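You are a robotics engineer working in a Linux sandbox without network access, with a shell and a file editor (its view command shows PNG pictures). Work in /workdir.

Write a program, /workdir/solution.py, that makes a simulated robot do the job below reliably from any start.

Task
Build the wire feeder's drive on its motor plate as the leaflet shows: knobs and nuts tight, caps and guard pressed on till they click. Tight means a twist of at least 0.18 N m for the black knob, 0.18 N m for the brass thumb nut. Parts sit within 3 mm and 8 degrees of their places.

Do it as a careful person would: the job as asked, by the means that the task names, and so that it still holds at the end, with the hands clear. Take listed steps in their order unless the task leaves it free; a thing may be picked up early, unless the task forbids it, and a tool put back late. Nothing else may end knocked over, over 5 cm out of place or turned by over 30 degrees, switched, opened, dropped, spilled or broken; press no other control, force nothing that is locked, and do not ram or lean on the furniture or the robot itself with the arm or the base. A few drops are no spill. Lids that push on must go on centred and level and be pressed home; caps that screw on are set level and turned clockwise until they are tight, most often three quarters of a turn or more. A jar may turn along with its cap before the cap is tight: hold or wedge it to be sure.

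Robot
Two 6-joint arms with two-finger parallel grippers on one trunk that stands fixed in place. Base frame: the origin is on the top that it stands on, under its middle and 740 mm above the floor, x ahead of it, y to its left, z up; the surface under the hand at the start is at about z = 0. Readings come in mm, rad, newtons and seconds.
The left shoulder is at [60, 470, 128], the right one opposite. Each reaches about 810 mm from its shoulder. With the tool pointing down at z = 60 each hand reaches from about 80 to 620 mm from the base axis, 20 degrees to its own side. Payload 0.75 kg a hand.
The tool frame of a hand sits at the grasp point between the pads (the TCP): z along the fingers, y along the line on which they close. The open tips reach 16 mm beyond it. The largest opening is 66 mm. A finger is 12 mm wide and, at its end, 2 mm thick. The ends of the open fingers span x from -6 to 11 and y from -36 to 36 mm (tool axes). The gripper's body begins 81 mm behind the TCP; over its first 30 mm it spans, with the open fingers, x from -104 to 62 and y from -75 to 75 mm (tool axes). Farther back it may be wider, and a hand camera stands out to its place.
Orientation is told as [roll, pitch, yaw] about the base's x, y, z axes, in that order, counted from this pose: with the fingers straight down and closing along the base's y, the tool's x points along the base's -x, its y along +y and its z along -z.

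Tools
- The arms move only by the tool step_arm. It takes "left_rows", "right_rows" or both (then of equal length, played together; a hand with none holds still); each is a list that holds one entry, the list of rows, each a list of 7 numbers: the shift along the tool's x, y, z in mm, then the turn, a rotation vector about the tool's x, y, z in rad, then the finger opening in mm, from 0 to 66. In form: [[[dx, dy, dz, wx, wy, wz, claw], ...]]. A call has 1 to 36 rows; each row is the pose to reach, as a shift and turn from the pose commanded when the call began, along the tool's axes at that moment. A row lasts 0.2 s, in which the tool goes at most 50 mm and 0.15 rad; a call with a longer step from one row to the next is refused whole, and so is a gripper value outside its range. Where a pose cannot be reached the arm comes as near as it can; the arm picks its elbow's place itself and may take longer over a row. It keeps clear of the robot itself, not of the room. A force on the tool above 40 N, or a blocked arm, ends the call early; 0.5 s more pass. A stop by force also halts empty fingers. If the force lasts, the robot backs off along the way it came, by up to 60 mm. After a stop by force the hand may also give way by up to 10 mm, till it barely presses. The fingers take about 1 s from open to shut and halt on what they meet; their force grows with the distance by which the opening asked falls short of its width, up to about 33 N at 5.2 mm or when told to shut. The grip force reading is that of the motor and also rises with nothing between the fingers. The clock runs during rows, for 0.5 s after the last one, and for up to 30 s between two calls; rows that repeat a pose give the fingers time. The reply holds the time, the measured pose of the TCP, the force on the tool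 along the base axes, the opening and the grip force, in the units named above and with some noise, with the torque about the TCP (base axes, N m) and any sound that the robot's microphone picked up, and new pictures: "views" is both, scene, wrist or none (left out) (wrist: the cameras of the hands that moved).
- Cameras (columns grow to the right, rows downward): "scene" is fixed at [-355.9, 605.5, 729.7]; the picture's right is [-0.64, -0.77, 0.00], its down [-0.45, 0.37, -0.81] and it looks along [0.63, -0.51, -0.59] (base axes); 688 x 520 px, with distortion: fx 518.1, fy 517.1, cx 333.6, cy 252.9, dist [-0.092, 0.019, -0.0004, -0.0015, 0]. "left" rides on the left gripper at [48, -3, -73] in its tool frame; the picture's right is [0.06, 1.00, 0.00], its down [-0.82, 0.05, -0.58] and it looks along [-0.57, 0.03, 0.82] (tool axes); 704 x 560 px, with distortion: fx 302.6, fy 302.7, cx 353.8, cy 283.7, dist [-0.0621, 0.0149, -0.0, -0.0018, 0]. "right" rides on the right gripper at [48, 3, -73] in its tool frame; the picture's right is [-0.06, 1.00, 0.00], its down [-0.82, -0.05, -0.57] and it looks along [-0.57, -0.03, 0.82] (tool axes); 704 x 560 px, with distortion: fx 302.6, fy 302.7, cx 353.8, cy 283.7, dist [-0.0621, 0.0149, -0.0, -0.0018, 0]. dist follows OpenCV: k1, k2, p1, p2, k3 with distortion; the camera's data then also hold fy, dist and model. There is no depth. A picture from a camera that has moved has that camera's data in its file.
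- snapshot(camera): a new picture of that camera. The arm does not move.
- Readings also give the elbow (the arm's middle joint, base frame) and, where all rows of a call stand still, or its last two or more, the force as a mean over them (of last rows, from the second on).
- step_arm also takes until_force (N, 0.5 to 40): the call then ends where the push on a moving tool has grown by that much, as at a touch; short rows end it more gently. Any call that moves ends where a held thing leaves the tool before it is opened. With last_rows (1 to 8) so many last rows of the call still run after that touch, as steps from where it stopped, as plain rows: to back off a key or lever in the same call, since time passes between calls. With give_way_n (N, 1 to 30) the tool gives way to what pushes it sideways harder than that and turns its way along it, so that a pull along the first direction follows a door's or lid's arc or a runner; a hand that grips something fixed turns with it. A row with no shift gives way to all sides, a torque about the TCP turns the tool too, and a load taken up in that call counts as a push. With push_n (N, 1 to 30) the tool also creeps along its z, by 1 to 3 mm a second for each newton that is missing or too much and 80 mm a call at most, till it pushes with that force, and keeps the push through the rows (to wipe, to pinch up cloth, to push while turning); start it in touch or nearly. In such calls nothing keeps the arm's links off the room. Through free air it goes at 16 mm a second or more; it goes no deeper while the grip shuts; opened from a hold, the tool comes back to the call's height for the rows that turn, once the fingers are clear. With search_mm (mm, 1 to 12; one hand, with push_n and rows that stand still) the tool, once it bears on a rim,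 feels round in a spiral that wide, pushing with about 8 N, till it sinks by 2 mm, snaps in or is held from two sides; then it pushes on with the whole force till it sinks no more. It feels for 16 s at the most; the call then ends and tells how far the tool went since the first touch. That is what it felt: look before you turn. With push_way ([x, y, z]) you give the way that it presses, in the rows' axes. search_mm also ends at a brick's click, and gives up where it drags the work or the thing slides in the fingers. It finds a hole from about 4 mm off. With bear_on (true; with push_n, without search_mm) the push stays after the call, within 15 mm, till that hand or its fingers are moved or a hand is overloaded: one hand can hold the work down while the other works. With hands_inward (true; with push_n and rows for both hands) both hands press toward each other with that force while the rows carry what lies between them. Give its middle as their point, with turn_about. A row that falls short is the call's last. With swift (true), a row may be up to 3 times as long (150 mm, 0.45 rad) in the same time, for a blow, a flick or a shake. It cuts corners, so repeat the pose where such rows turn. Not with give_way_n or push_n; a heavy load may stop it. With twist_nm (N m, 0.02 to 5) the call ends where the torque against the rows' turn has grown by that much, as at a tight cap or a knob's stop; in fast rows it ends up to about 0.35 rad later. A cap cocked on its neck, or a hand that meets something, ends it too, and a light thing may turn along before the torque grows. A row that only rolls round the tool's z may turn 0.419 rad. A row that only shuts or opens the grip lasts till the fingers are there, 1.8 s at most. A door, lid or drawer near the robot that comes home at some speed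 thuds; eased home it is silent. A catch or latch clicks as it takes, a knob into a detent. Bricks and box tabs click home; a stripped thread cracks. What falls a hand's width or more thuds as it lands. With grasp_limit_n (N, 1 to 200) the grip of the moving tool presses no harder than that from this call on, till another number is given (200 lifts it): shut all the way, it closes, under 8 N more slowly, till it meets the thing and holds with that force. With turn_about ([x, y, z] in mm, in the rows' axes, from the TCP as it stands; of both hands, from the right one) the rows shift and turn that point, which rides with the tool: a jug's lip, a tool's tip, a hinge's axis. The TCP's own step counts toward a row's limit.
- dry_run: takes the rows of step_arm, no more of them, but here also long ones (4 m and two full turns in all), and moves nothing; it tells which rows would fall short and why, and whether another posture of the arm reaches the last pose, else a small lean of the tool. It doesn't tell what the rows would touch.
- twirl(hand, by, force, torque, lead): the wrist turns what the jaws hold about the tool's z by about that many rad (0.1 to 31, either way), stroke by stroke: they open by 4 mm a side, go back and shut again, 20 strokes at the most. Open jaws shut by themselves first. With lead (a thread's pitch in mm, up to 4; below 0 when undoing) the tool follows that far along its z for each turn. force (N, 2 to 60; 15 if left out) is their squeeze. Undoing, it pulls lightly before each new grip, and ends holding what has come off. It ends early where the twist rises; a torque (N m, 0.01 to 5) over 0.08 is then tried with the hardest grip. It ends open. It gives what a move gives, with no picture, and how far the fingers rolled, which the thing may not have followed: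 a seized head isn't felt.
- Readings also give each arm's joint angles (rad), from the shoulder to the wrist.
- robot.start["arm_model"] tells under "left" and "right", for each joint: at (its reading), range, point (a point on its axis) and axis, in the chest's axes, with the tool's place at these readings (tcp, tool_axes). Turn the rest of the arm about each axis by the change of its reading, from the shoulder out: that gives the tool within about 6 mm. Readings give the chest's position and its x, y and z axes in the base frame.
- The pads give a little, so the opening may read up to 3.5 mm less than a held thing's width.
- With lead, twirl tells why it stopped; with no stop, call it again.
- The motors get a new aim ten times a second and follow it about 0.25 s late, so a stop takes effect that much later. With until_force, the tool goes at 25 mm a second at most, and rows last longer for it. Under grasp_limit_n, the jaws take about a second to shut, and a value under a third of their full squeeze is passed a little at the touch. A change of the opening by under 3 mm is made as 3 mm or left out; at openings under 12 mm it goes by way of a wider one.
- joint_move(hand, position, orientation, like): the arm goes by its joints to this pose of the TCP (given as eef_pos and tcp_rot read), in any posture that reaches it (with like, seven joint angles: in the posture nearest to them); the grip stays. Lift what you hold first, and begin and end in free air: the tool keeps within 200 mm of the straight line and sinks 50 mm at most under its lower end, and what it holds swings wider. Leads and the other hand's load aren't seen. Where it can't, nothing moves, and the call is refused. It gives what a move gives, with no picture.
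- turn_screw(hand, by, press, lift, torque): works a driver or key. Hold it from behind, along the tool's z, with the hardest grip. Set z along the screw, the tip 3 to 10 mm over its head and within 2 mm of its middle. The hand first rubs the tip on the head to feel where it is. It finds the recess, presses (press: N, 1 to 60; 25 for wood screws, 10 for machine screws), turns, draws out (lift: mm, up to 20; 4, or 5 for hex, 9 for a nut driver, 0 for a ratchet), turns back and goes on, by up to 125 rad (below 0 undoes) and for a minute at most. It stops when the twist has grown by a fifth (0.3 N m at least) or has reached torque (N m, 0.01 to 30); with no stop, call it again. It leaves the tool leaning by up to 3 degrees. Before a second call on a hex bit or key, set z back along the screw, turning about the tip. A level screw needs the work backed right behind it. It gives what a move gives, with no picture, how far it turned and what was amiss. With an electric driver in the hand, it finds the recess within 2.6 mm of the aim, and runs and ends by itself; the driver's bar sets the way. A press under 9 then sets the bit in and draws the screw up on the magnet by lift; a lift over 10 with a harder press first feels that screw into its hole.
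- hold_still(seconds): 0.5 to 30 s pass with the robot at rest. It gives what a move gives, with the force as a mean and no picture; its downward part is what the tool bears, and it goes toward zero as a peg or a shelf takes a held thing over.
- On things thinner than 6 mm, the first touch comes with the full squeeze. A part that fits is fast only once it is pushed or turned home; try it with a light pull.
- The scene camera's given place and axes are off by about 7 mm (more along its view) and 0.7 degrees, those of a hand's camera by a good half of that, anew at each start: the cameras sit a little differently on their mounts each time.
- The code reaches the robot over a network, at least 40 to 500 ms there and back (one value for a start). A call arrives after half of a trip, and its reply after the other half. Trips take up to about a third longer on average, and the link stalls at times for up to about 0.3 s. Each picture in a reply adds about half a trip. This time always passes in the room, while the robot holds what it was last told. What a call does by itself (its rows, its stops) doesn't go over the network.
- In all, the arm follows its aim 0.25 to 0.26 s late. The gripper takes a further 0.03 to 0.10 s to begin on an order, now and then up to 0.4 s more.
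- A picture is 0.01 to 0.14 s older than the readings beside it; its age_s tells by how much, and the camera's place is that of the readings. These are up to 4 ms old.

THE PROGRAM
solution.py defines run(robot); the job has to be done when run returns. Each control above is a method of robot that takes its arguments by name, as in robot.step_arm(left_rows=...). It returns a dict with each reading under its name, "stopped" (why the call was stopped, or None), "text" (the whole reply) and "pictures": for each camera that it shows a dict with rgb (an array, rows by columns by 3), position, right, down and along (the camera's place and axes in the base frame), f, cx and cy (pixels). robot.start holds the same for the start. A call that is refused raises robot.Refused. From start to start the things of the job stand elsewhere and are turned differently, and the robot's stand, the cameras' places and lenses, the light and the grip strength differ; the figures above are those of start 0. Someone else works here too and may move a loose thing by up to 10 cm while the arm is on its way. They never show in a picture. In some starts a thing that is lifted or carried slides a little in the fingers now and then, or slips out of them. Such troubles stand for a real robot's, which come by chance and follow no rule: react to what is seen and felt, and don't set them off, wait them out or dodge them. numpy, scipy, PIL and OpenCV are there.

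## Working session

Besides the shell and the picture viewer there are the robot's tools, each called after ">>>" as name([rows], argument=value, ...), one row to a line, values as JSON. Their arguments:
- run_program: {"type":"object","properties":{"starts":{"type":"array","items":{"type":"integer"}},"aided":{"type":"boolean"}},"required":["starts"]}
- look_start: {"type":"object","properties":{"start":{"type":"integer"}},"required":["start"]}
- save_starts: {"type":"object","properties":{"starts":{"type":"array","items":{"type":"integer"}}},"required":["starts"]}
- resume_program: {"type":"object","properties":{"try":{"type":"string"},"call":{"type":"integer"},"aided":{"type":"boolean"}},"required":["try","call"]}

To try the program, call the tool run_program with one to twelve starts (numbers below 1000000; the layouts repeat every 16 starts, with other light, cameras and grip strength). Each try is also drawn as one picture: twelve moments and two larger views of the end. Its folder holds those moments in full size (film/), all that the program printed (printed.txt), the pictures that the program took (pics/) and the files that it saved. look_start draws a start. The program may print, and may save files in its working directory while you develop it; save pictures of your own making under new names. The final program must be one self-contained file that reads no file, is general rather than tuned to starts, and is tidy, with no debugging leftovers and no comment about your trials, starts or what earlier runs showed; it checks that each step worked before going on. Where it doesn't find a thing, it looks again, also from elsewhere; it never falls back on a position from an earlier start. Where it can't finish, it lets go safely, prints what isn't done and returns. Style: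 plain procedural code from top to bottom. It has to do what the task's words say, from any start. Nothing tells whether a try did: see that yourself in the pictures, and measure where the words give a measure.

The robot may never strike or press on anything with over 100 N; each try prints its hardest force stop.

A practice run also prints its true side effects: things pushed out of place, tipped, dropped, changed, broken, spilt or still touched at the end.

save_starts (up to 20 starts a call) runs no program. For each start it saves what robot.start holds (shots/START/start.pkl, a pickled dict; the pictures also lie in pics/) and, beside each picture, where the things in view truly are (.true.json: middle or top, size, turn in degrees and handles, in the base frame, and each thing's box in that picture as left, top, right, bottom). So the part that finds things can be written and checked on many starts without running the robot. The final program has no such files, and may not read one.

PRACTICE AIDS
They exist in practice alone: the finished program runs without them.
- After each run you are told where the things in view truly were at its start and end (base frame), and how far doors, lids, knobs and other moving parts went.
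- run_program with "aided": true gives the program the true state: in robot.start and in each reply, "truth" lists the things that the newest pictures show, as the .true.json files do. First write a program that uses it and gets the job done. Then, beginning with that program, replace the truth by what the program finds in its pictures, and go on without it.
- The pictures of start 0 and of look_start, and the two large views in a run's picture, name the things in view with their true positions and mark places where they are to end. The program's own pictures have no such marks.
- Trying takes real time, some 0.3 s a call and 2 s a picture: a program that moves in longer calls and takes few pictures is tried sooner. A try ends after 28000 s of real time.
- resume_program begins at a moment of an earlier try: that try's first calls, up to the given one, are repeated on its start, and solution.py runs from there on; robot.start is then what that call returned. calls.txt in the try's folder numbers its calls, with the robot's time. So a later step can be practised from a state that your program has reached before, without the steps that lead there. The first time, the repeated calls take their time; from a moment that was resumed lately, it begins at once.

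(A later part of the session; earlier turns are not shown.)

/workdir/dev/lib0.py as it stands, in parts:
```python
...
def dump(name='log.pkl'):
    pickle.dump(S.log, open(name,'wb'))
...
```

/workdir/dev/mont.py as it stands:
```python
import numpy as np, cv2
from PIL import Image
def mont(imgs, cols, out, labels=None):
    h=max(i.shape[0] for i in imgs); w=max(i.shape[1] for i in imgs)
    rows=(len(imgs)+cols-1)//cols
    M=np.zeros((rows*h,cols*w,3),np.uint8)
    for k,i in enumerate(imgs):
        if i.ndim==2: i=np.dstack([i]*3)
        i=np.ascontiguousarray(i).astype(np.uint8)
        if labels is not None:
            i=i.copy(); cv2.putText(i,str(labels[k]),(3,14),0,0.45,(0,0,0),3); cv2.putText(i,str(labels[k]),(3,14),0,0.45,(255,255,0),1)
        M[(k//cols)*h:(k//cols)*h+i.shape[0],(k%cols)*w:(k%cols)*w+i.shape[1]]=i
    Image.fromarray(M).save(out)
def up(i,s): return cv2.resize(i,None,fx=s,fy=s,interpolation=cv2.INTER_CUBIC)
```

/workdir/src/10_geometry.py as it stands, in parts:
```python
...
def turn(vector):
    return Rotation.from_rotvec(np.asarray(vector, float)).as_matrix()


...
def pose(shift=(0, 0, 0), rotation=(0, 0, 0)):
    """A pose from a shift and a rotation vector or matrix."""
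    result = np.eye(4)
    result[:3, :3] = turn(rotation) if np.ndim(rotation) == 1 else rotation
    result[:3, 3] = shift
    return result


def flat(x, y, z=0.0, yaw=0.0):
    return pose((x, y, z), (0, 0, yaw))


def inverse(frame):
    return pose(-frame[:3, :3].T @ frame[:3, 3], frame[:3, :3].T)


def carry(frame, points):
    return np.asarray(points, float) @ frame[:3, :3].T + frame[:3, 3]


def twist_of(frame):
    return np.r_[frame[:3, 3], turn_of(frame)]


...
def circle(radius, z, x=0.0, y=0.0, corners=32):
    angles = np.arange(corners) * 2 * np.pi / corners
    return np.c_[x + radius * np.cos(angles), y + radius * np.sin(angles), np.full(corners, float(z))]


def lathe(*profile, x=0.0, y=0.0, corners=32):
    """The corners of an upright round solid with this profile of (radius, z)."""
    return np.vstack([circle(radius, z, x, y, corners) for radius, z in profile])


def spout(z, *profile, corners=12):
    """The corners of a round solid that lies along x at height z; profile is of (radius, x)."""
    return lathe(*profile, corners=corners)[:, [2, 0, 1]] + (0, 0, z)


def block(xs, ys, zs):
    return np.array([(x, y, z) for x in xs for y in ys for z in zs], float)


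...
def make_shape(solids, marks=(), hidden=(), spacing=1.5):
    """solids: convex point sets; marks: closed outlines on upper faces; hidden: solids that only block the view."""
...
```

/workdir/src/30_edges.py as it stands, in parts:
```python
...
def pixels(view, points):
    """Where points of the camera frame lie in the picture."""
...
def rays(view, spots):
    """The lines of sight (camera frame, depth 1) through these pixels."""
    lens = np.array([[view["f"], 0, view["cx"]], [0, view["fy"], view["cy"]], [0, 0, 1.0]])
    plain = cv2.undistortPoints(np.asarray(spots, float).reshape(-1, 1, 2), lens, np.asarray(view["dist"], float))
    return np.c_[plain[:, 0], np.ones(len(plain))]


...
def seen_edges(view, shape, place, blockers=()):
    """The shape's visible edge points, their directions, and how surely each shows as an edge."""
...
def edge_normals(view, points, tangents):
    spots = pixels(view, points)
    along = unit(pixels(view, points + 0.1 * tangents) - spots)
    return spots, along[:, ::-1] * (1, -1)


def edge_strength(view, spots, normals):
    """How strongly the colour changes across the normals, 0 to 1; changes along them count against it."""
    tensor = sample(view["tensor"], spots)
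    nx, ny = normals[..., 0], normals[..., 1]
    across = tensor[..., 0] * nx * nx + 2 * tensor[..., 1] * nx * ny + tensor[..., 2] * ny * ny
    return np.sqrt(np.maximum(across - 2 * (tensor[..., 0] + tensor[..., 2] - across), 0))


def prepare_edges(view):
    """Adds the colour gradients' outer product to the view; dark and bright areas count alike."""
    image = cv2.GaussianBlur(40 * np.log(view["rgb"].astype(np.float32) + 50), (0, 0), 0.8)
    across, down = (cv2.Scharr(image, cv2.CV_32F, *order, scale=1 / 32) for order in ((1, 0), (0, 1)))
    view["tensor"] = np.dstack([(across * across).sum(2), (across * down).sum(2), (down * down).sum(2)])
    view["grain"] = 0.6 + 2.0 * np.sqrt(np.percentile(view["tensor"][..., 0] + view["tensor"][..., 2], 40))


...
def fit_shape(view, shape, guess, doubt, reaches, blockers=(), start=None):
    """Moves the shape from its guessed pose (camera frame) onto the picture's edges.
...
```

View /workdir/pics/t.png

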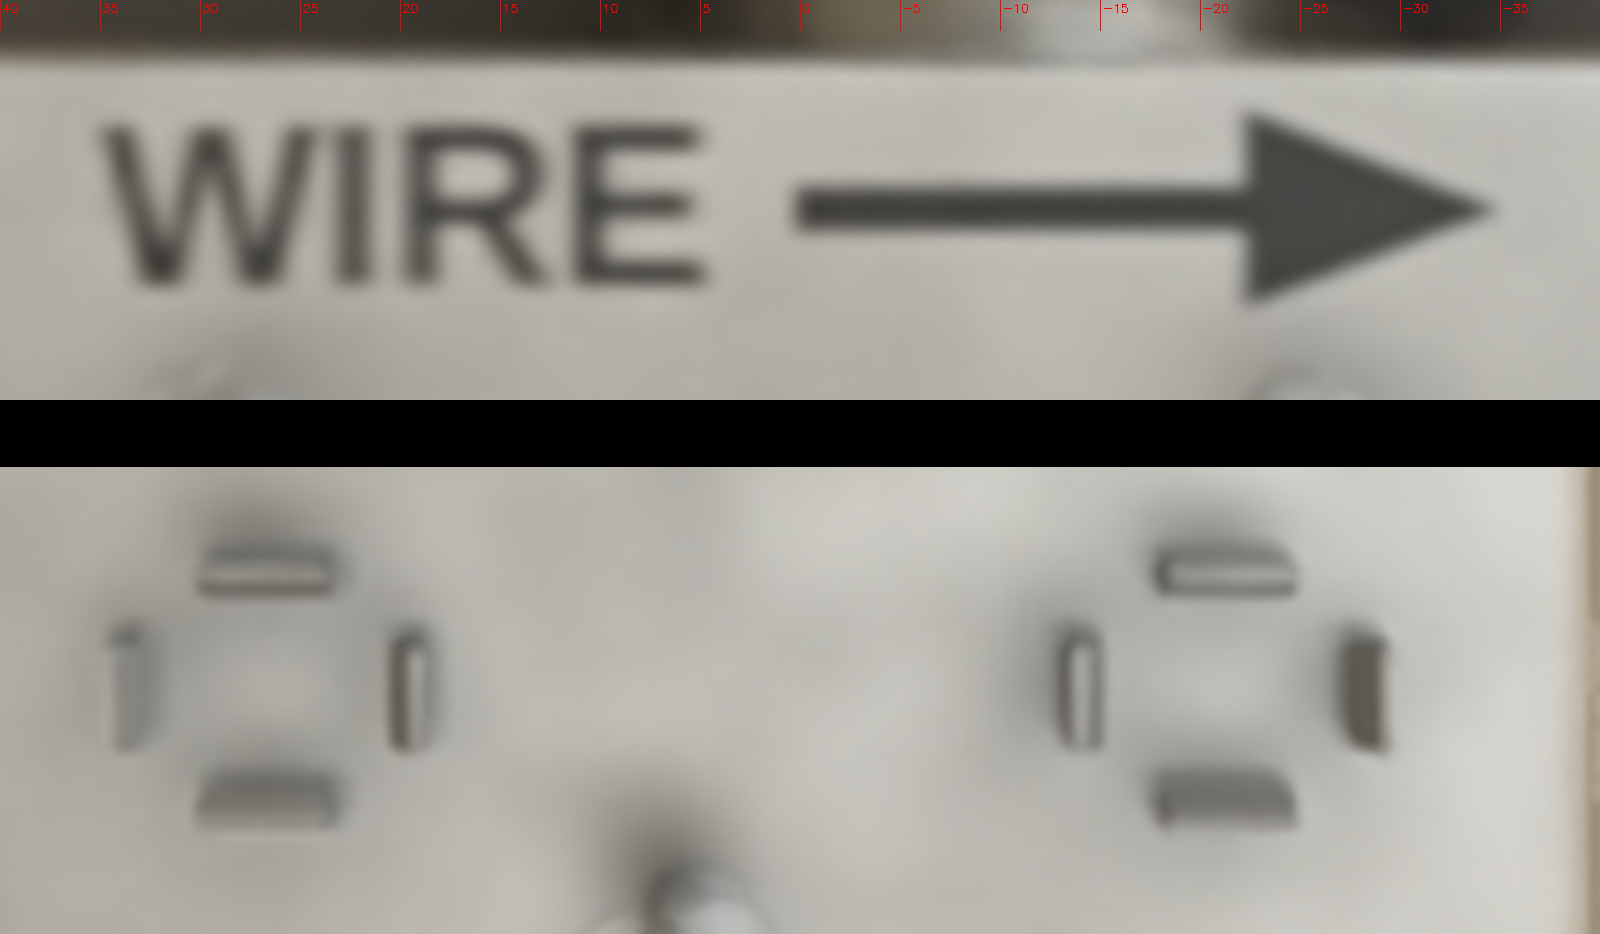

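```bash
cd /workdir/dev; cat > core.py <<'EOF'
import glob, pickle, sys, time, json
for _f in sorted(glob.glob('/workdir/src/[0-9]*.py')):
    exec(compile(open(_f).read(), _f, 'exec'))
from mont import mont, up
np.set_printoptions(suppress=True, precision=2, linewidth=170)
def read_cam(p):
    U,_,V=np.linalg.svd(np.array([p['right'],p['down'],p['along']],float).T)
    return pose(p['position'],U@V)
def read_tool(r,h):
    return pose(r[h+'_eef_pos'],Rotation.from_euler('xyz',r[h+'_tcp_rot']).as_matrix()@np.diag([-1.,1,-1]))
def draw(view, items, box=None, s=3, blockers=(), pad=12):
    """items: list of (shape, place)"""
    E=[seen_edges(view,sh,pl,blockers) for sh,pl in items]
    U=[pixels(view,carry(pl,e[0])) for (sh,pl),e in zip(items,E)]
    if box is None:
        a=np.vstack(U); box=np.r_[a.min(0)-pad,a.max(0)+pad].astype(int) if len(a) else (0,0,704,560)
    x0,y0,x1,y1=max(box[0],0),max(box[1],0),box[2],box[3]
    if s>50: s=s/max(x1-x0,y1-y0)
    im=up(np.ascontiguousarray(view['rgb'][y0:y1,x0:x1]),s)
    for u,e in zip(U,E):
        for (x,y),w in zip(u,e[2]):
            cv2.circle(im,(int(round((x-x0+0.5)*s-0.5)),int(round((y-y0+0.5)*s-0.5))),1 if s>2.5 else 0,(255,0,255) if w>0.9 else (0,255,255),-1)
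    return im
EOF
cat > pshapes.py <<'EOF'
from core import *
def rounded(hx,hy,r,z):
    a=np.radians(np.arange(0,91,15))
    q=np.c_[hx-r+r*np.cos(a),hy-r+r*np.sin(a)]
    q=np.vstack([q,(q*[-1,1])[::-1],q*[-1,-1],(q*[1,-1])[::-1]])
    return np.c_[q,np.full(len(q),float(z))]
def mk(yx): return np.array([(x,y,0.) for y,x in yx])
def plate(H=62,r=10.2,t=8,Ax=42.2,Ay=74.1,Az=34.6,Sx=41.9,Sy=26.4,Sz=8,Gx=-10.7,Gy=32,Gz=33.3,Px=-29.8,Pz=19,Fx=-36,Fy=60,Fz=12.4,rp=4,rt=3,rs=2.5,Kx=7.8,Ky=72,Kz=6,kx=7.4,ky=9.4,kt=2,ax=0,ay=0):
    S=[np.vstack([rounded(H,100,r,0),rounded(H,100,r,-t)])]
    def post(x,y,z,r,tip): return lathe((r,0),(r,z-2.5),(tip,z),x=x,y=y,corners=16)
    for s in (1,-1):
        S+=[post(Ax,s*Ay,Az,rp,rt),post(Gx,s*Gy,Gz,rp,rt),post(Sx,s*Sy,Sz,rs,1.5),post(Fx,s*Fy,Fz,rs+.3,2)]
    S.append(post(Px,0,Pz,rp,rt))
    for y in (Ky,0,-Ky):
        for s in (1,-1):
            S+=[block((Kx+s*kx,Kx+s*(kx+kt)),(y-5.3,y+5.3),(0,Kz)),block((Kx-4.2,Kx+4.2),(y+s*ky,y+s*(ky+kt)),(0,Kz))]
    M=[mk([(0.3,55.7),(-22.15,55.7),(-22.15,59.65),(-35.1,54.6),(-22.15,49.55),(-22.15,53.45),(0.3,53.45)]),
       mk([(35,58.75),(32.85,50.55),(26.05,50.55),(24.05,58.75)]),mk([(23.25,58.75),(23.25,50.55),(21.4,50.55),(21.4,58.75)]),
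       mk([(19.85,58.75),(19.85,50.55),(12.4,50.55),(12.6,58.75)]),mk([(11.35,58.75),(11.35,50.55),(4.7,50.55),(4.9,58.75)])]
    return make_shape(S,[m+(ax,ay,0) for m in M[:1]],spacing=2.0)
def gear(R=22,h=10,rh=7,rb=4.3): return make_shape([lathe((R,0),(R,h)),lathe((rh,h),(rh,22))],[circle(rb,22)])
def pinion(R=13,h=10,rh=7,rb=4.3): return make_shape([lathe((R,0),(R,h)),lathe((rh,h),(rh,20))],[circle(rb,20)])
def yellow(c=1.5,r1=14.7,r2=10.7): return make_shape([lathe((18-c,0),(18,c),(18,12-c),(18-c,12))],[circle(r1,12),circle(r2,12)])
def silver(c=1.5,r1=14.7,r2=11,rb=4.6): return make_shape([lathe((18-c,0),(18,c),(18,12-c),(18-c,12))],[circle(r1,12),circle(r2,12),circle(rb,12)])
def knob(R=13,h=14,rs=10,c=1.5): return make_shape([lathe((rs,0),(rs,h)),lathe((R,h),(R,28-c),(R-c,28))])
def nut(R=12.5,h=6,rs=8.5,c=1.5,rb=4.3): return make_shape([lathe((rs,0),(rs,h)),lathe((R,h),(R,18-c),(R-2*c,18))],[circle(rb,18)])
def cap(R=9,h=12,r2=5): return make_shape([lathe((R,0),(R,h),(r2,13.5),(1,14))])
def guide(L=9,W=7,z=16.5,n=24,r1=3,r2=1.5,rn=4,a=15,b=22,rh=6.3): return make_shape([block((-L,L),(-W,W),(0,28)),spout(z,(r1,L),(r2,n)),spout(z,(rn,-L),(rn,-a)),spout(z,(rh,-a),(rh,-b))])
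def black(L=9,W=7,z=16.5,n=18,r1=3,r2=1.5): return make_shape([block((-L,L),(-W,W),(0,28)),spout(z,(r1,L),(r2,n)),spout(z,(r1,-L),(r2,-n))])
def green(rh=10,h=24,L=46,w=7,hb=9,hp=9.5,rp=12,z1=22,r1=4,r2=3,rb=4.6): return make_shape([lathe((rh,0),(rh,h)),block((0,L),(-w,w),(0,hb)),lathe((rp,0),(rp,hp),x=L),lathe((r1,hp),(r1,z1),x=L,corners=12),lathe((r2,z1),(r2,31),x=L,corners=12)],[circle(rb,h)])
def guard(x0=-19,x1=-1,L=60,h=24,rt=6,Y=60,ht=24,a0=-18,a1=-3,aw=15,ah=35,t=9,tw=14,rb=3.5): return make_shape([block((x0,x1),(-L,L),(h-2,h)),block((x0,x0+2),(-L,L),(0,h)),block((x0,x1),(L-2,L),(0,h)),block((x0,x1),(-L,2-L),(0,h)),lathe((rt,0),(rt,ht),y=Y,corners=16),lathe((rt,0),(rt,ht),y=-Y,corners=16),block((a0,a1),(-aw,aw),(h,ah)),block((x1,t),(-tw,tw),(h-2,h))],[circle(rb,ht,y=Y,corners=16),circle(rb,ht,y=-Y,corners=16)])
import inspect
def defaults(f): return {k:v.default for k,v in inspect.signature(f).parameters.items()}
def score(view,sh,pl,bl=()):
    p,t,w=seen_edges(view,sh,pl,bl); s,n=edge_normals(view,carry(pl,p),t@pl[:3,:3].T)
    return (w*np.sqrt(edge_strength(view,s[None],n[None])[0])).sum()/w.sum()
def tune(f,views,places,guess,doubt,rounds=(1.5,0.8,0.4,0.2),only=None,P=None):
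    P=P or defaults(f)
    def ev(P,fit=1):
        sh=f(**P); pl=[fit_shape(v,sh,g,doubt,(1.5,)*fit,start=p)[0] for v,p,g in zip(views,places,guess)]
        return np.mean([score(v,sh,p) for v,p in zip(views,pl)]),pl
    for st in rounds:
        best,places=ev(P,2)
        for k in only or P:
            for sg in (1,-1):
                moved=False
                for it in range(3):
                    Q=dict(P); Q[k]=round(Q[k]+sg*st,2)
                    try: s,pl=ev(Q)
                    except Exception: break
                    if s>best+1e-4: best,P,moved=s,Q,True; places=pl
                    else: break
                if moved: break
    return P,places,best
EOF
cat > fitplate.py <<'EOF'
from pshapes import *
L=[l for l in pickle.load(open('../runs/004_start3/log.pkl','rb')) if l['tag']=='plate']+[l for l in pickle.load(open('../runs/005_start3/log.pkl','rb')) if l['tag']=='back']
poses=pickle.load(open('poses1.pkl','rb'))
sh=plate(); V=[];PL=[]
E0=None
for i,l in enumerate(L):
    v=l['pic']; prepare_edges(v)
    if i<9: C=pose(poses[i][1]*200/196,poses[i][0]); 
    if i==3: E0=C@inverse(read_cam(v)); p3=v['position']; C3=C
    if i>=9: C=E0@read_cam(v); C[:3,3]=C3[:3,3]+v['position']-p3
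    t0=time.time()
    pl,sup,told=fit_shape(v,sh,inverse(C),[10,10,10,.05,.05,.05],(15,10,6,3,2,1.5) if i>=9 else (3,2,1.5))
    print(i,round(sup,2),twist_of(inverse(pl)@inverse(C)),round(time.time()-t0,2),np.sqrt(np.diag(np.linalg.inv(told)))*[1,1,1,57,57,57])
    V.append(v);PL.append(pl)
pickle.dump((L,PL),open('platefits.pkl','wb'))
mont([draw(V[i],[(sh,PL[i])],s=950) for i in (2,11)],2,'../pics/t.png')
EOF
python3 fitplate.py
```

```text
0 0.72 [ 0.1  -0.07  0.44  0.    0.01 -0.  ] 0.02 [0.08 0.13 0.21 0.2  0.29 0.06]
1 0.72 [ 0.   -0.08  0.78  0.01  0.    0.  ] 0.02 [0.07 0.1  0.2  0.15 0.2  0.07]
2 0.67 [ 0.28 -0.    0.25 -0.    0.   -0.  ] 0.02 [0.09 0.09 0.23 0.15 0.18 0.09]
3 0.63 [-0.1  -0.09  0.33  0.    0.01 -0.  ] 0.02 [0.07 0.11 0.14 0.14 0.17 0.07]
4 0.6 [-0.06 -0.07  0.27  0.    0.01  0.  ] 0.02 [0.07 0.09 0.17 0.16 0.21 0.07]
5 0.64 [-0.04  0.07  0.17 -0.    0.01 -0.  ] 0.02 [0.07 0.07 0.17 0.14 0.21 0.06]
6 0.63 [ 0.01  0.1  -0.18 -0.01  0.01 -0.  ] 0.02 [0.06 0.07 0.2  0.15 0.22 0.06]
7 0.59 [-0.05 -0.14 -0.09 -0.    0.01  0.  ] 0.02 [0.06 0.08 0.19 0.15 0.19 0.06]
8 0.69 [-0.14 -0.15 -0.25 -0.    0.01 -0.  ] 0.02 [0.06 0.09 0.19 0.13 0.21 0.07]
9 0.68 [ 4.62 -6.68 -4.58  0.01  0.01  0.  ] 0.04 [0.06 0.09 0.2  0.13 0.21 0.07]
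10 0.67 [ 4.6  -6.69 -4.63  0.01  0.01  0.  ] 0.04 [0.07 0.09 0.2  0.13 0.22 0.07]
11 0.6 [-1.39 -2.14 -2.83  0.02 -0.03 -0.  ] 0.05 [0.07 0.12 0.22 0.13 0.2  0.07]
12 0.72 [-0.16 -1.75  1.12  0.    0.    0.01] 0.04 [0.06 0.11 0.15 0.15 0.21 0.05]
13 0.66 [ 0.19 -1.81  0.83 -0.    0.01  0.01] 0.04 [0.06 0.12 0.16 0.17 0.23 0.06]
14 0.64 [ 0.16 -2.28  1.08 -0.    0.01  0.  ] 0.05 [0.07 0.11 0.18 0.18 0.22 0.06]
15 0.66 [ 0.19 -1.74  1.03 -0.    0.01  0.01] 0.05 [0.06 0.12 0.17 0.18 0.23 0.06]
16 0.67 [ 0.51 -2.17  1.1  -0.    0.01  0.01] 0.05 [0.06 0.12 0.17 0.17 0.23 0.06]
17 0.66 [ 0.12 -1.85  0.84 -0.    0.01  0.01] 0.05 [0.06 0.12 0.16 0.17 0.23 0.06]
18 0.66 [-0.13 -1.5   0.73 -0.    0.01  0.  ] 0.04 [0.06 0.12 0.16 0.17 0.23 0.06]
19 0.66 [ 0.04 -2.07  0.81 -0.    0.01  0.01] 0.05 [0.07 0.13 0.17 0.18 0.24 0.06]
20 0.69 [ 0.45 -2.27  1.02 -0.    0.01  0.01] 0.04 [0.07 0.13 0.19 0.2  0.26 0.06]
21 0.67 [-0.02 -2.12  0.93 -0.    0.01  0.01] 0.04 [0.06 0.13 0.17 0.18 0.24 0.06]
22 0.65 [ 0.16 -1.5   0.91 -0.    0.01  0.  ] 0.04 [0.06 0.12 0.15 0.16 0.21 0.05]
23 0.66 [ 0.11 -1.94  0.89 -0.    0.01  0.01] 0.04 [0.06 0.12 0.17 0.18 0.24 0.06]
```

View /workdir/pics/t.png

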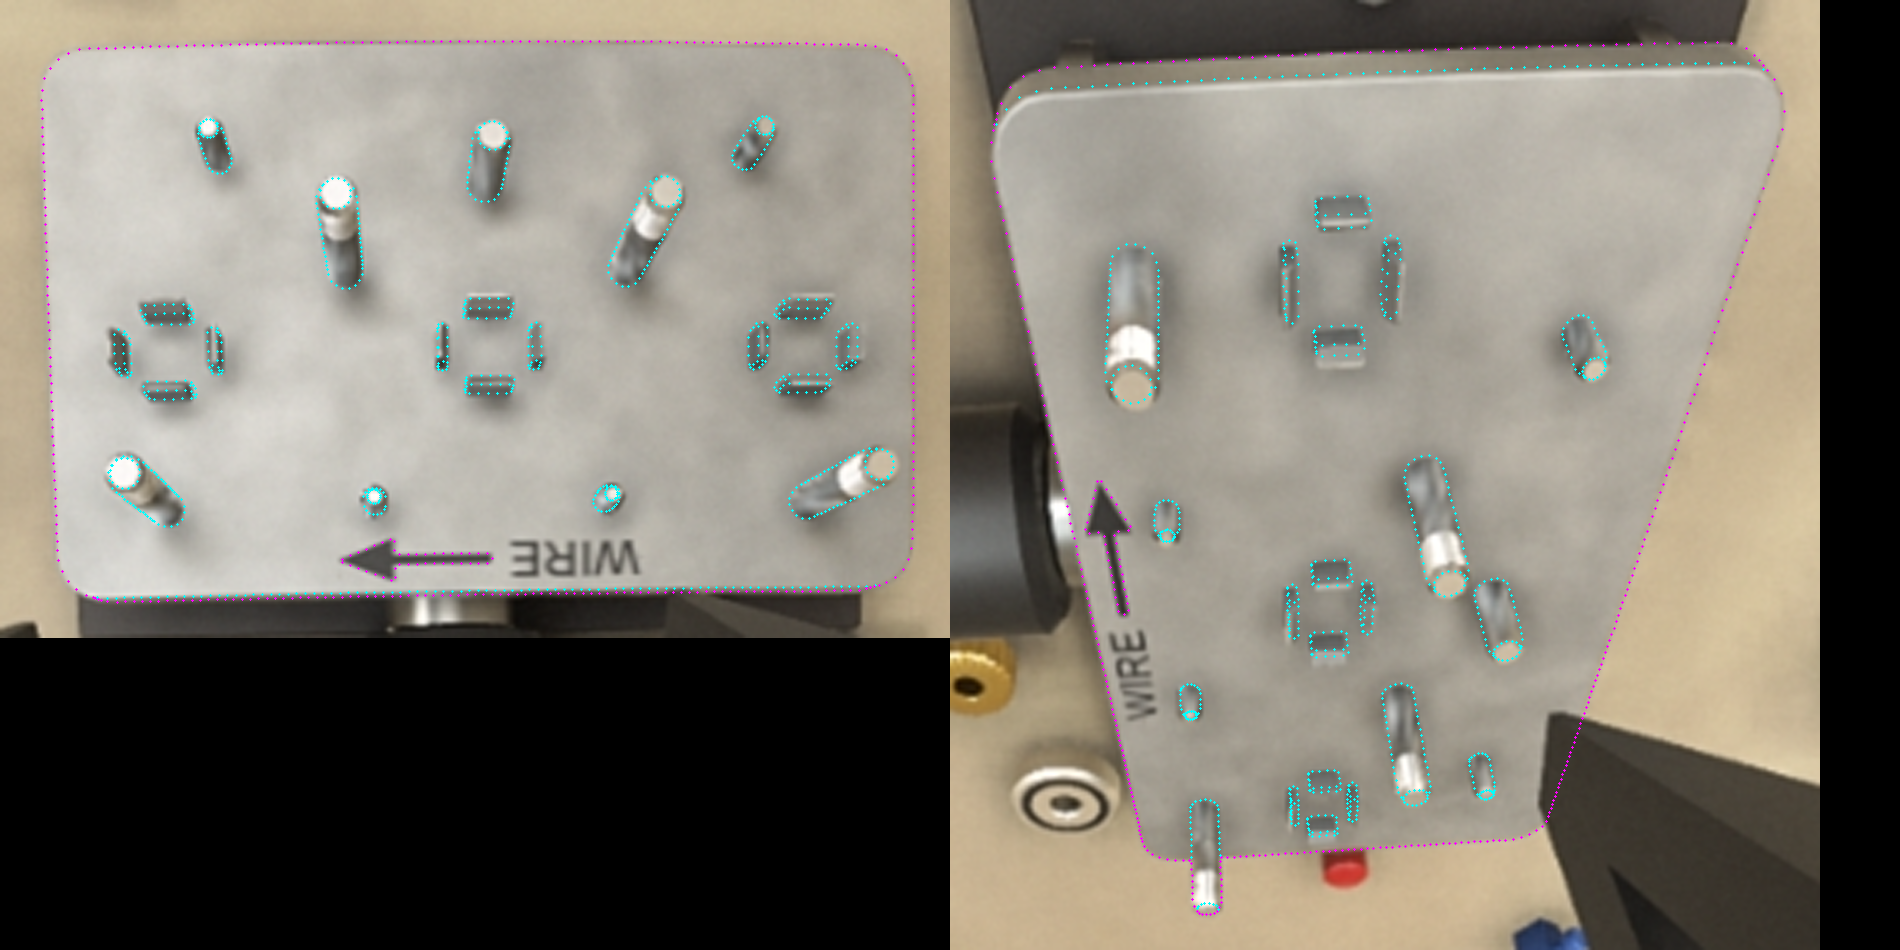

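```bash
cd /workdir/dev; python3 - <<'EOF'
import re
s=open('pshapes.py').read()
s=s.replace("kt=2,ax=0,ay=0):\n    S=[np.vstack([rounded(H,100,r,0),rounded(H,100,r,-t)])]","kt=2,ax=0,ay=0,bv=0.8,tp=2.5,rf=2.8,rft=2,kw=5.3,kv=4.2):\n    S=[np.vstack([rounded(H-bv,100-bv,r-bv,0),rounded(H,100,r,-bv),rounded(H,100,r,-t)])]")
s=s.replace("(r,z-2.5),(tip,z)","(r,z-tp),(tip,z)").replace("Fz,rs+.3,2)","Fz,rf,rft)").replace("y-5.3,y+5.3","y-kw,y+kw").replace("Kx-4.2,Kx+4.2","Kx-kv,Kx+kv")
open('pshapes.py','w').write(s)
EOF
cat > tuneplate.py <<'EOF'
from pshapes import *
L,PL=pickle.load(open('platefits.pkl','rb'))
idx=list(range(9))+[12]
V=[L[i]['pic'] for i in idx]; PL=[PL[i] for i in idx]
P=defaults(plate); P['Kz']=7
P,PL,b=tune(plate,V,PL,PL,[10,10,10,.1,.1,.1],rounds=(0.6,0.3,0.15),P=P)
print(P,b)
poses=pickle.load(open('poses1.pkl','rb'))
for i in range(9): print(twist_of(inverse(PL[i])@inverse(pose(poses[i][1]*200/196,poses[i][0])))*[1,1,1,57,57,57])
sh=plate(**P)
mont([draw(V[i],[(sh,PL[i])],s=950) for i in (4,7)],2,'../pics/t.png')
EOF
time python3 tuneplate.py
```

```text
{'H': 62, 'r': 10.5, 't': 8, 'Ax': 42.05, 'Ay': 74.1, 'Az': 35.2, 'Sx': 42.2, 'Sy': 26.55, 'Sz': 8.3, 'Gx': -10.7, 'Gy': 32.15, 'Gz': 33.3, 'Px': -29.8, 'Pz': 19.3, 'Fx': -36, 'Fy': 60, 'Fz': 12.4, 'rp': 4.3, 'rt': 2.85, 'rs': 3.55, 'Kx': 7.95, 'Ky': 71.85, 'Kz': 4.6, 'kx': 7.25, 'ky': 9.4, 'kt': 2.6, 'ax': 0, 'ay': -0.15, 'bv': 1.1, 'tp': 2.5, 'rf': 2.95, 'rft': 1.7, 'kw': 4.4, 'kv': 3.9} 2.1203739555730357
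[ 0.08 -0.05 -0.62  0.19  0.34  0.  ]
[-0.02 -0.06 -0.25  0.3   0.13  0.02]
[ 0.32  0.11 -0.3  -0.13 -0.11 -0.02]
[-0.09 -0.12 -0.65  0.12  0.09 -0.02]
[-0.02 -0.05 -0.68  0.07  0.3   0.09]
[-0.08  0.11 -0.75 -0.19  0.05 -0.02]
[-0.02  0.16 -1.03 -0.32  0.24 -0.02]
[-0.12  0.01 -0.92 -0.33  0.11  0.05]
[-0.1  -0.03 -0.45  0.17  0.3  -0.11]
real	0m35.630s
user	0m32.108s
sys	0m3.477s
```

View /workdir/pics/t.png

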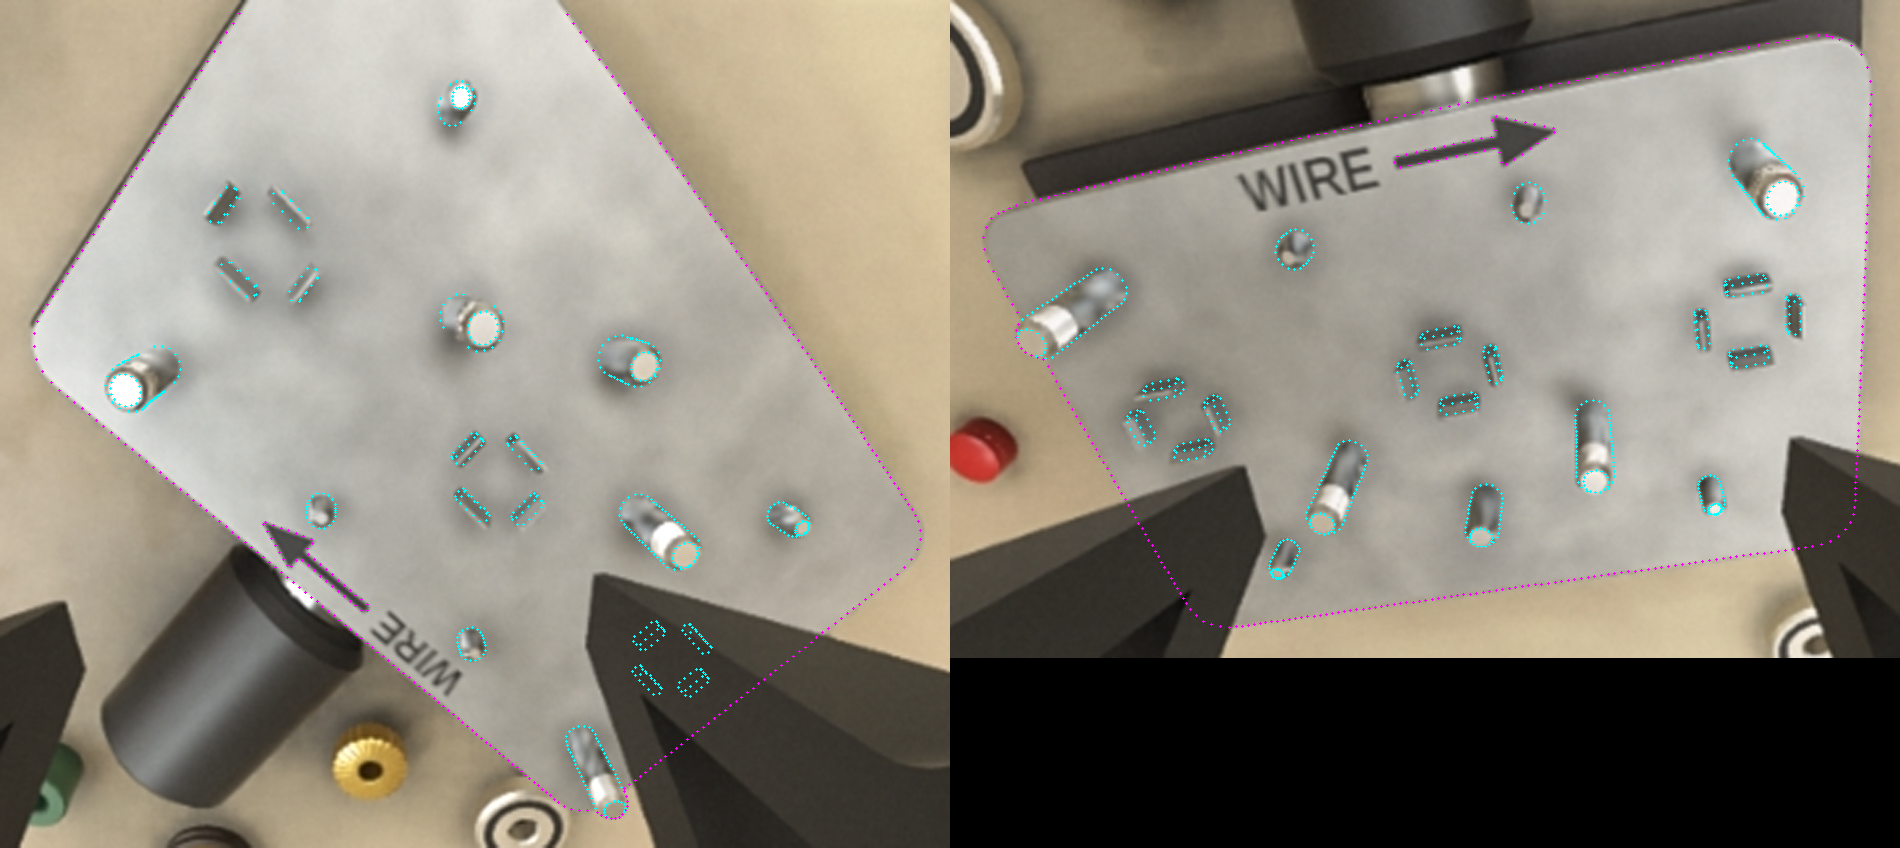

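```bash
cd /workdir/dev; cat > crops.py <<'EOF'
from core import *
C={}
for s in range(16):
    st=pickle.load(open(f'../shots/{s}/start.pkl','rb'))
    for h in ('left','right'):
        v=st['pictures'][h]; T=json.load(open(f'../shots/{s}/pics/000_{h}.true.json'))['things']
        for t in T:
            if 'box' in t:
                b=t['box']; cx,cy=(b[0]+b[2])//2,(b[1]+b[3])//2
                if 40<cx<664 and 40<cy<225: C.setdefault(t['name'],[]).append(v['rgb'][cy-40:cy+40,cx-40:cx+40])
ims=[]
for k,c in C.items():
    print(k,len(c)); ims+=[up(x,1.5) for x in (c+[c[0]*0]*16)[:16]]
mont(ims,16,'../pics/t.png')
EOF
python3 crops.py
```

```text
brass pinion 15
blue inlet guide 9
white gear 15
yellow drive roll 21
black knob 14
red cap 13
brass thumb nut 12
green pressure arm 16
black middle guide 3
brass outlet guide 5
silver pressure roll 18
```

View /workdir/pics/t.png

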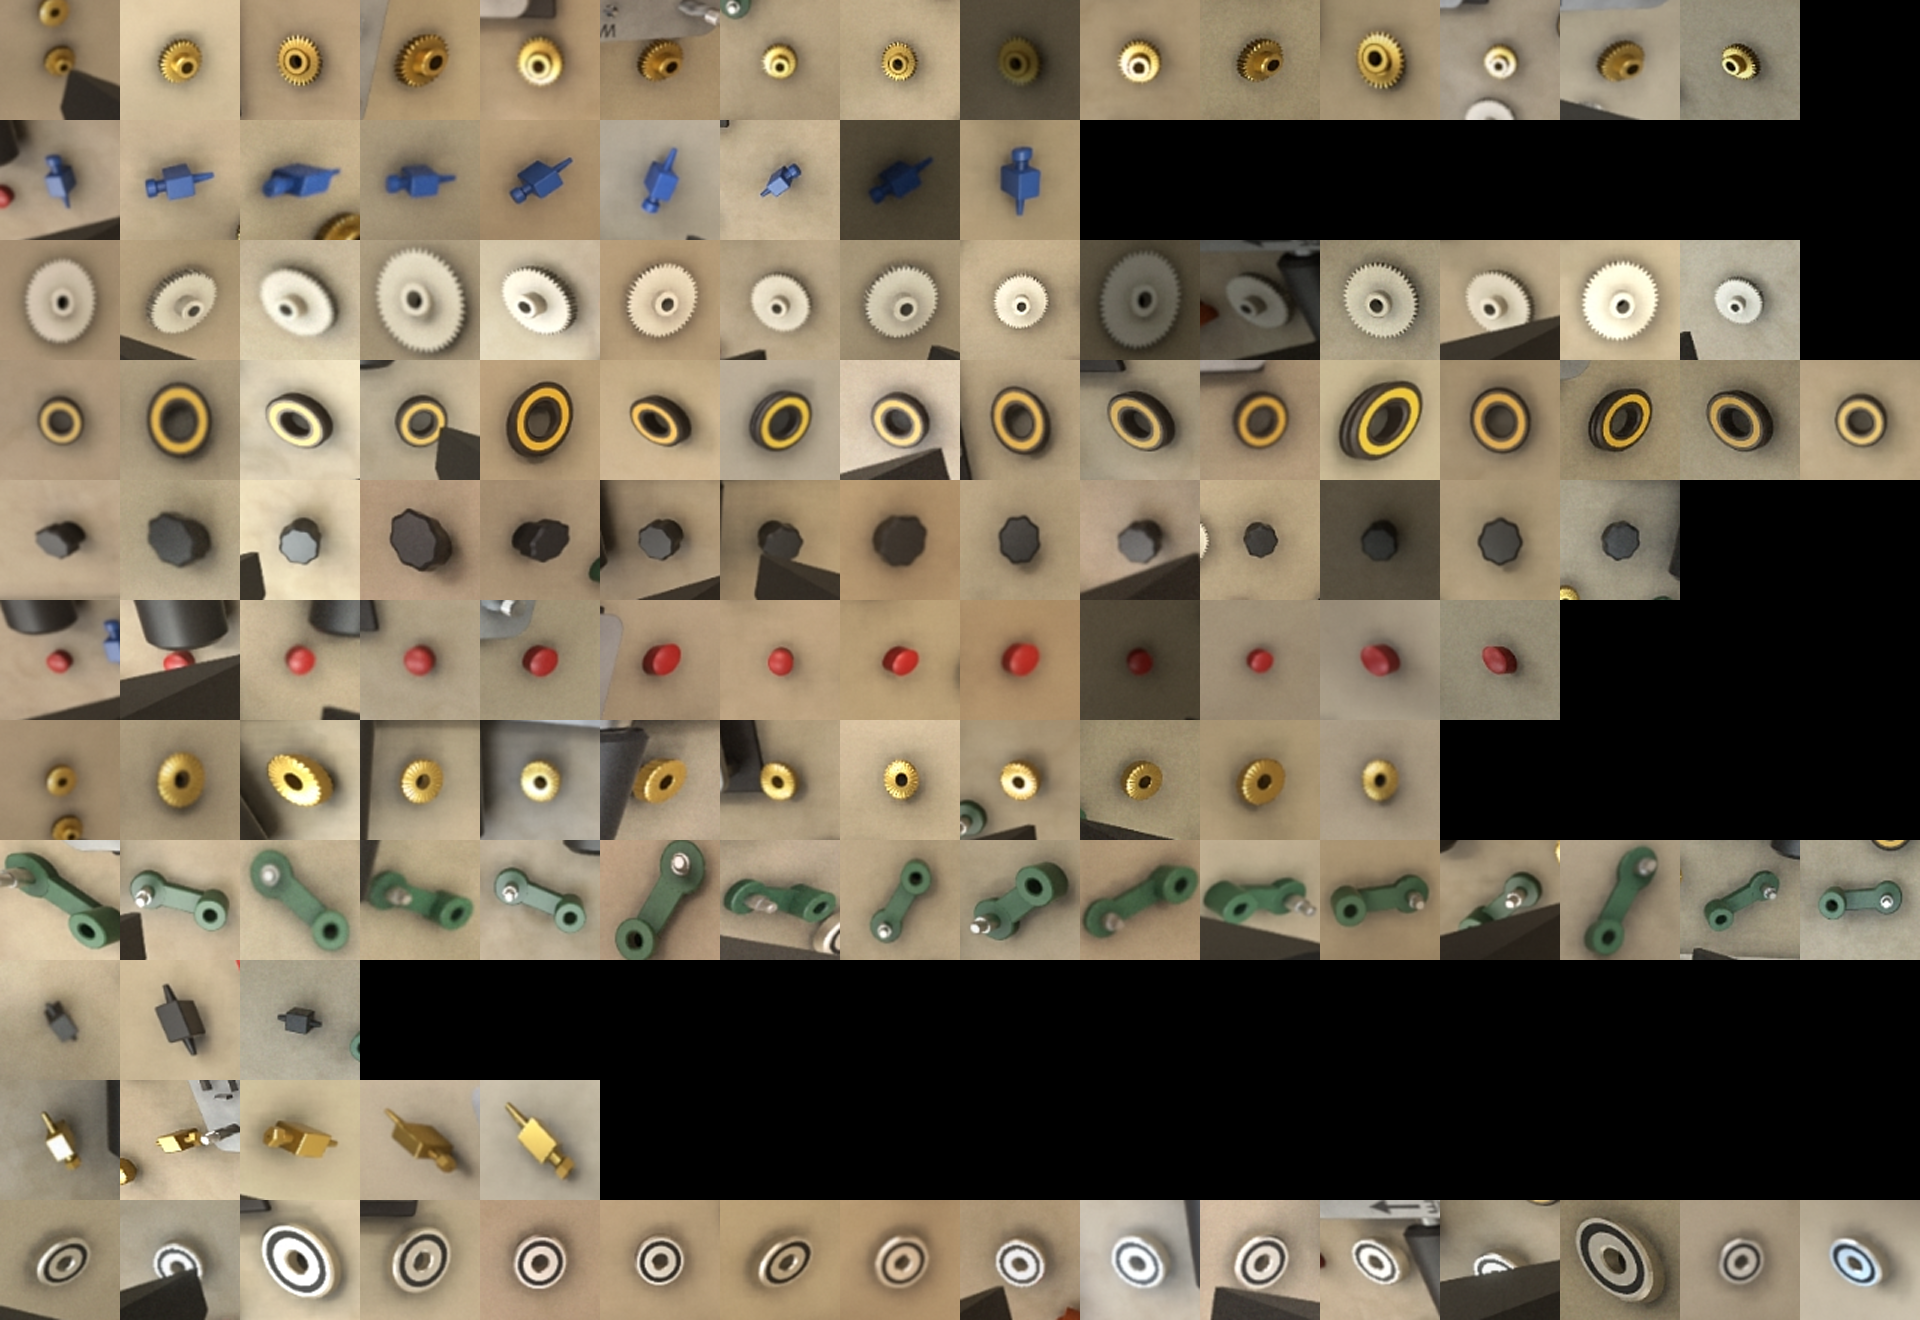

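```bash
cd /workdir; cat >> src/30_edges.py <<'EOF'


def edge_maps(view, blur):
    """For eight directions, how clear an edge runs near each pixel."""
    if ("maps", blur) not in view:
        tensor = view["tensor"]
        maps = []
        for angle in np.arange(8) * np.pi / 8:
            nx, ny = np.float32(np.cos(angle)), np.float32(np.sin(angle))
            across = tensor[..., 0] * nx * nx + 2 * tensor[..., 1] * nx * ny + tensor[..., 2] * ny * ny
            power = np.maximum(across - 2 * (tensor[..., 0] + tensor[..., 2] - across), 0)
            clear = power / (power + np.float32(2 * view["grain"] ** 2))
            maps.append(np.pad(cv2.GaussianBlur(clear, (0, 0), blur), 100))
        view["maps", blur] = maps
    return view["maps", blur]


def slide_shape(view, shape, place, span, blockers=(), blur=1.5):
    """The shift in the picture, up to span pixels, that lays the shape best on the edges, and how well (0 to 1)."""
    points, tangents, weights = seen_edges(view, shape, place, blockers)
    if len(points) < 12:
        return np.zeros(2), 0.0
    every = slice(None, None, 1 + len(points) // 250)
    spots, normals = edge_normals(view, carry(place, points[every]), tangents[every] @ place[:3, :3].T)
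    bins = np.round(np.arctan2(normals[:, 1], normals[:, 0]) * 8 / np.pi).astype(int) % 8
    maps, span = edge_maps(view, blur), int(min(span, 99))
    votes = np.zeros((2 * span + 1, 2 * span + 1), np.float32)
    for (u, v), direction, weight in zip(np.round(spots).astype(int) + 100, bins, weights[every]):
        votes += maps[direction][v - span:v + span + 1, u - span:u + span + 1] * np.float32(weight)
    row, column = np.unravel_index(votes.argmax(), votes.shape)
    return np.array([column - span, row - span], float), votes.max() / weights[every].sum()


def slid(view, shape, place, shift, normal):
    """The pose, moved within the plane with this normal (camera frame) so that its picture shifts by so many pixels."""
    middle = carry(place, shape["corners"].mean(0))
    way = rays(view, pixels(view, middle) + shift)[0]
    return pose(way * (middle @ normal) / (way @ normal) - middle) @ place
EOF
cd dev; cat > tuneparts.py <<'EOF'
from pshapes import *
L=pickle.load(open('../runs/005_start3/log.pkl','rb'))
T=dict(guard=(guard,400,-205,0),brass=(guide,235,-358,-37),black=(black,435,-315,75),gear=(gear,377,-345,None),yellow=(yellow,361,-443,None),green=(green,228,-430,-135),knob=(knob,225,-229,None),nut=(nut,310,-262,None),silver=(silver,81,-149,None),pinion=(pinion,410,355,None),blue=(guide,117,197,52),cap=(cap,108,249,None))
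ims=[];out={}
for k in sys.argv[1:]:
    f,x,y,yaw=T[k]; sh=f(); V=[];PL=[];G=[]
    for l in L:
        if l['tag']!=k: continue
        v=l['pic']; prepare_edges(v); C=read_cam(v)
        if l['hand']=='right':
            az=l['last']['right_joint angles'][0]
            C[:3,:3]=turn(turn([0,0,az])@np.radians([3.4,1.2,1.0]))@C[:3,:3]; C[2,3]+=9
        best=None
        for yw in ([0] if yaw is None else np.radians(yaw+np.r_[np.arange(-12,13,4),np.arange(168,193,4)])):
            g=inverse(C)@flat(x,y,0,yw)@(flat(-22,0) if k=='green' else np.eye(4))
            if pixels(v,g[:3,3])[1]<15: continue
            s,sc=slide_shape(v,sh,g,55,blur=2.5); g=slid(v,sh,g,s,g[:3,2])
            p,sup,_=fit_shape(v,sh,g,[8,8,6,.03,.03,.1 if yaw is not None else 1e-4],(6,4,3,2,1.5))
            if best is None or sup>best[0]: best=(sup,p,g,yw)
        if best is None: continue
        print(k,round(best[0],2),twist_of(C@best[1])*[1,1,1,57,57,57])
        if best[0]>0.3: V.append(v);PL.append(best[1]);G.append(best[2])
    P,PL,b=tune(f,V,PL,G,[8,8,6,.03,.03,.1 if yaw is not None else 1e-4],rounds=(1.0,0.6,0.3,0.15))
    print(k,P,round(b,2)); sh=f(**P)
    ims+=([draw(v,[(sh,p)],s=320) for v,p in zip(V,PL)]+[np.zeros((5,5,3))]*6)[:6 if k in('guard','green') else 4]
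mont(ims,6 if k in('guard','green') else 8,'../pics/t.png')
EOF
time python3 tuneparts.py gear pinion yellow silver knob nut cap brass blue black
```

```text
gear 0.5 [ 375.   -347.42    1.6    -0.27   -0.19    0.  ]
gear 0.43 [ 380.06 -340.16    7.74    0.17    0.07   -0.  ]
gear 0.52 [ 369.28 -346.16    7.16    1.06    0.34    0.  ]
gear 0.58 [ 376.68 -335.36    6.65   -0.52   -0.98   -0.  ]
gear {'R': 23.15, 'h': 9.45, 'rh': 8.0, 'rb': 4.15} 1.88
pinion 0.5 [409.15 337.72  -8.    -0.74   0.35   0.  ]
pinion 0.57 [402.42 348.37   1.77   1.89   0.16  -0.  ]
pinion 0.54 [410.23 364.15   8.26   0.5   -0.11  -0.  ]
pinion 0.59 [395.25 348.55  -7.95   1.16   1.03  -0.  ]
pinion {'R': 13.3, 'h': 9.7, 'rh': 7.0, 'rb': 4.0} 2.3
yellow 0.92 [ 360.58 -445.5     9.21    0.03   -0.12   -0.  ]
yellow 0.65 [ 364.93 -439.25   11.75    1.76   -0.07   -0.  ]
yellow 0.92 [ 353.91 -439.97    7.24    2.11    0.54    0.  ]
yellow 0.48 [ 365.12 -435.74    1.84   -0.12   -1.28   -0.01]
yellow {'c': 2.8, 'r1': 14.7, 'r2': 10.85} 3.16
silver 0.55 [  78.65 -155.64    1.03    0.12   -0.04    0.  ]
silver 0.71 [  83.41 -148.3     3.83   -0.57    0.07   -0.  ]
silver 0.62 [  71.22 -146.47    1.17   -0.53    1.56    0.  ]
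silver 0.69 [  81.68 -144.7     4.06   -0.55   -1.6     0.  ]
silver {'c': 3.5, 'r1': 15.45, 'r2': 12.0, 'rb': 5.45} 3.6
knob 0.61 [ 222.72 -234.28    1.59   -0.02    0.01   -0.  ]
knob 0.66 [ 228.11 -227.29    5.84   -0.14    0.65    0.  ]
knob 0.72 [ 217.4  -221.98    2.92    0.3    -0.05   -0.  ]
knob 0.68 [ 226.57 -224.55    4.33   -0.9     0.59   -0.  ]
knob {'R': 13.7, 'h': 14.4, 'rs': 10, 'c': 2.2} 2.94
nut 0.69 [ 311.43 -273.49    1.41   -0.47   -0.27   -0.  ]
nut 0.73 [ 316.66 -266.41    8.92    1.32    0.02   -0.  ]
nut 0.71 [ 310.22 -265.66    7.82    1.14   -0.33   -0.  ]
nut 0.65 [ 313.78 -262.2     6.99   -0.62   -0.59   -0.  ]
nut {'R': 13.5, 'h': 7.0, 'rs': 9.5, 'c': 0.65, 'rb': 4.45} 2.65
cap 0.95 [ 98.5  230.08   3.64  -0.68   0.06  -0.  ]
cap 0.87 [ 87.74 241.9    0.92   0.17   0.83  -0.  ]
cap 0.41 [ 85.11 265.93  -0.52  -0.03   0.23  -0.  ]
cap 0.93 [ 92.56 254.29  -8.03  -0.2    0.33  -0.  ]
cap {'R': 8.55, 'h': 11.85, 'r2': 5} 2.92
brass 0.53 [ 230.53 -363.79   -2.36   -2.35    1.49  -37.4 ]
brass 0.62 [ 238.15 -353.43    1.17   -0.25    0.04  -34.46]
brass 0.69 [ 237.42 -357.84   -0.06    1.36    0.9   -38.15]
brass 0.74 [ 239.22 -356.97    0.74    0.39    0.19  -33.81]
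brass {'L': 8.7, 'W': 6.55, 'z': 16.65, 'n': 24.85, 'r1': 2.0, 'r2': -0.5, 'rn': 4.3, 'a': 15.7, 'b': 22, 'rh': 5.85} 2.14
blue 0.74 [107.47 178.87   2.97   0.43   0.6   60.42]
blue 0.62 [ 96.36 187.54  -2.47   0.75   3.02  60.72]
blue 0.78 [104.82 202.45  -9.81  -2.79   4.01  58.97]
blue 0.85 [103.81 201.41  -9.69  -0.61   1.2   58.72]
blue {'L': 9, 'W': 7, 'z': 16.65, 'n': 25.0, 'r1': 3.4, 'r2': 1.5, 'rn': 4.3, 'a': 16.15, 'b': 22.45, 'rh': 6.3} 2.6
black 0.85 [ 432.97 -316.43    1.55   -0.23    0.46   75.47]
black 0.84 [ 438.37 -307.34    2.91    0.3     0.23 -103.11]
black 0.79 [ 434.49 -308.46    0.44   -0.75    1.49 -103.72]
black 0.77 [ 439.18 -310.98    1.63    1.54    1.25 -101.12]
black {'L': 9, 'W': 7, 'z': 15.65, 'n': 18.45, 'r1': 3.7, 'r2': 1.65} 3.05
real	0m14.604s
user	0m13.158s
sys	0m1.509s
```

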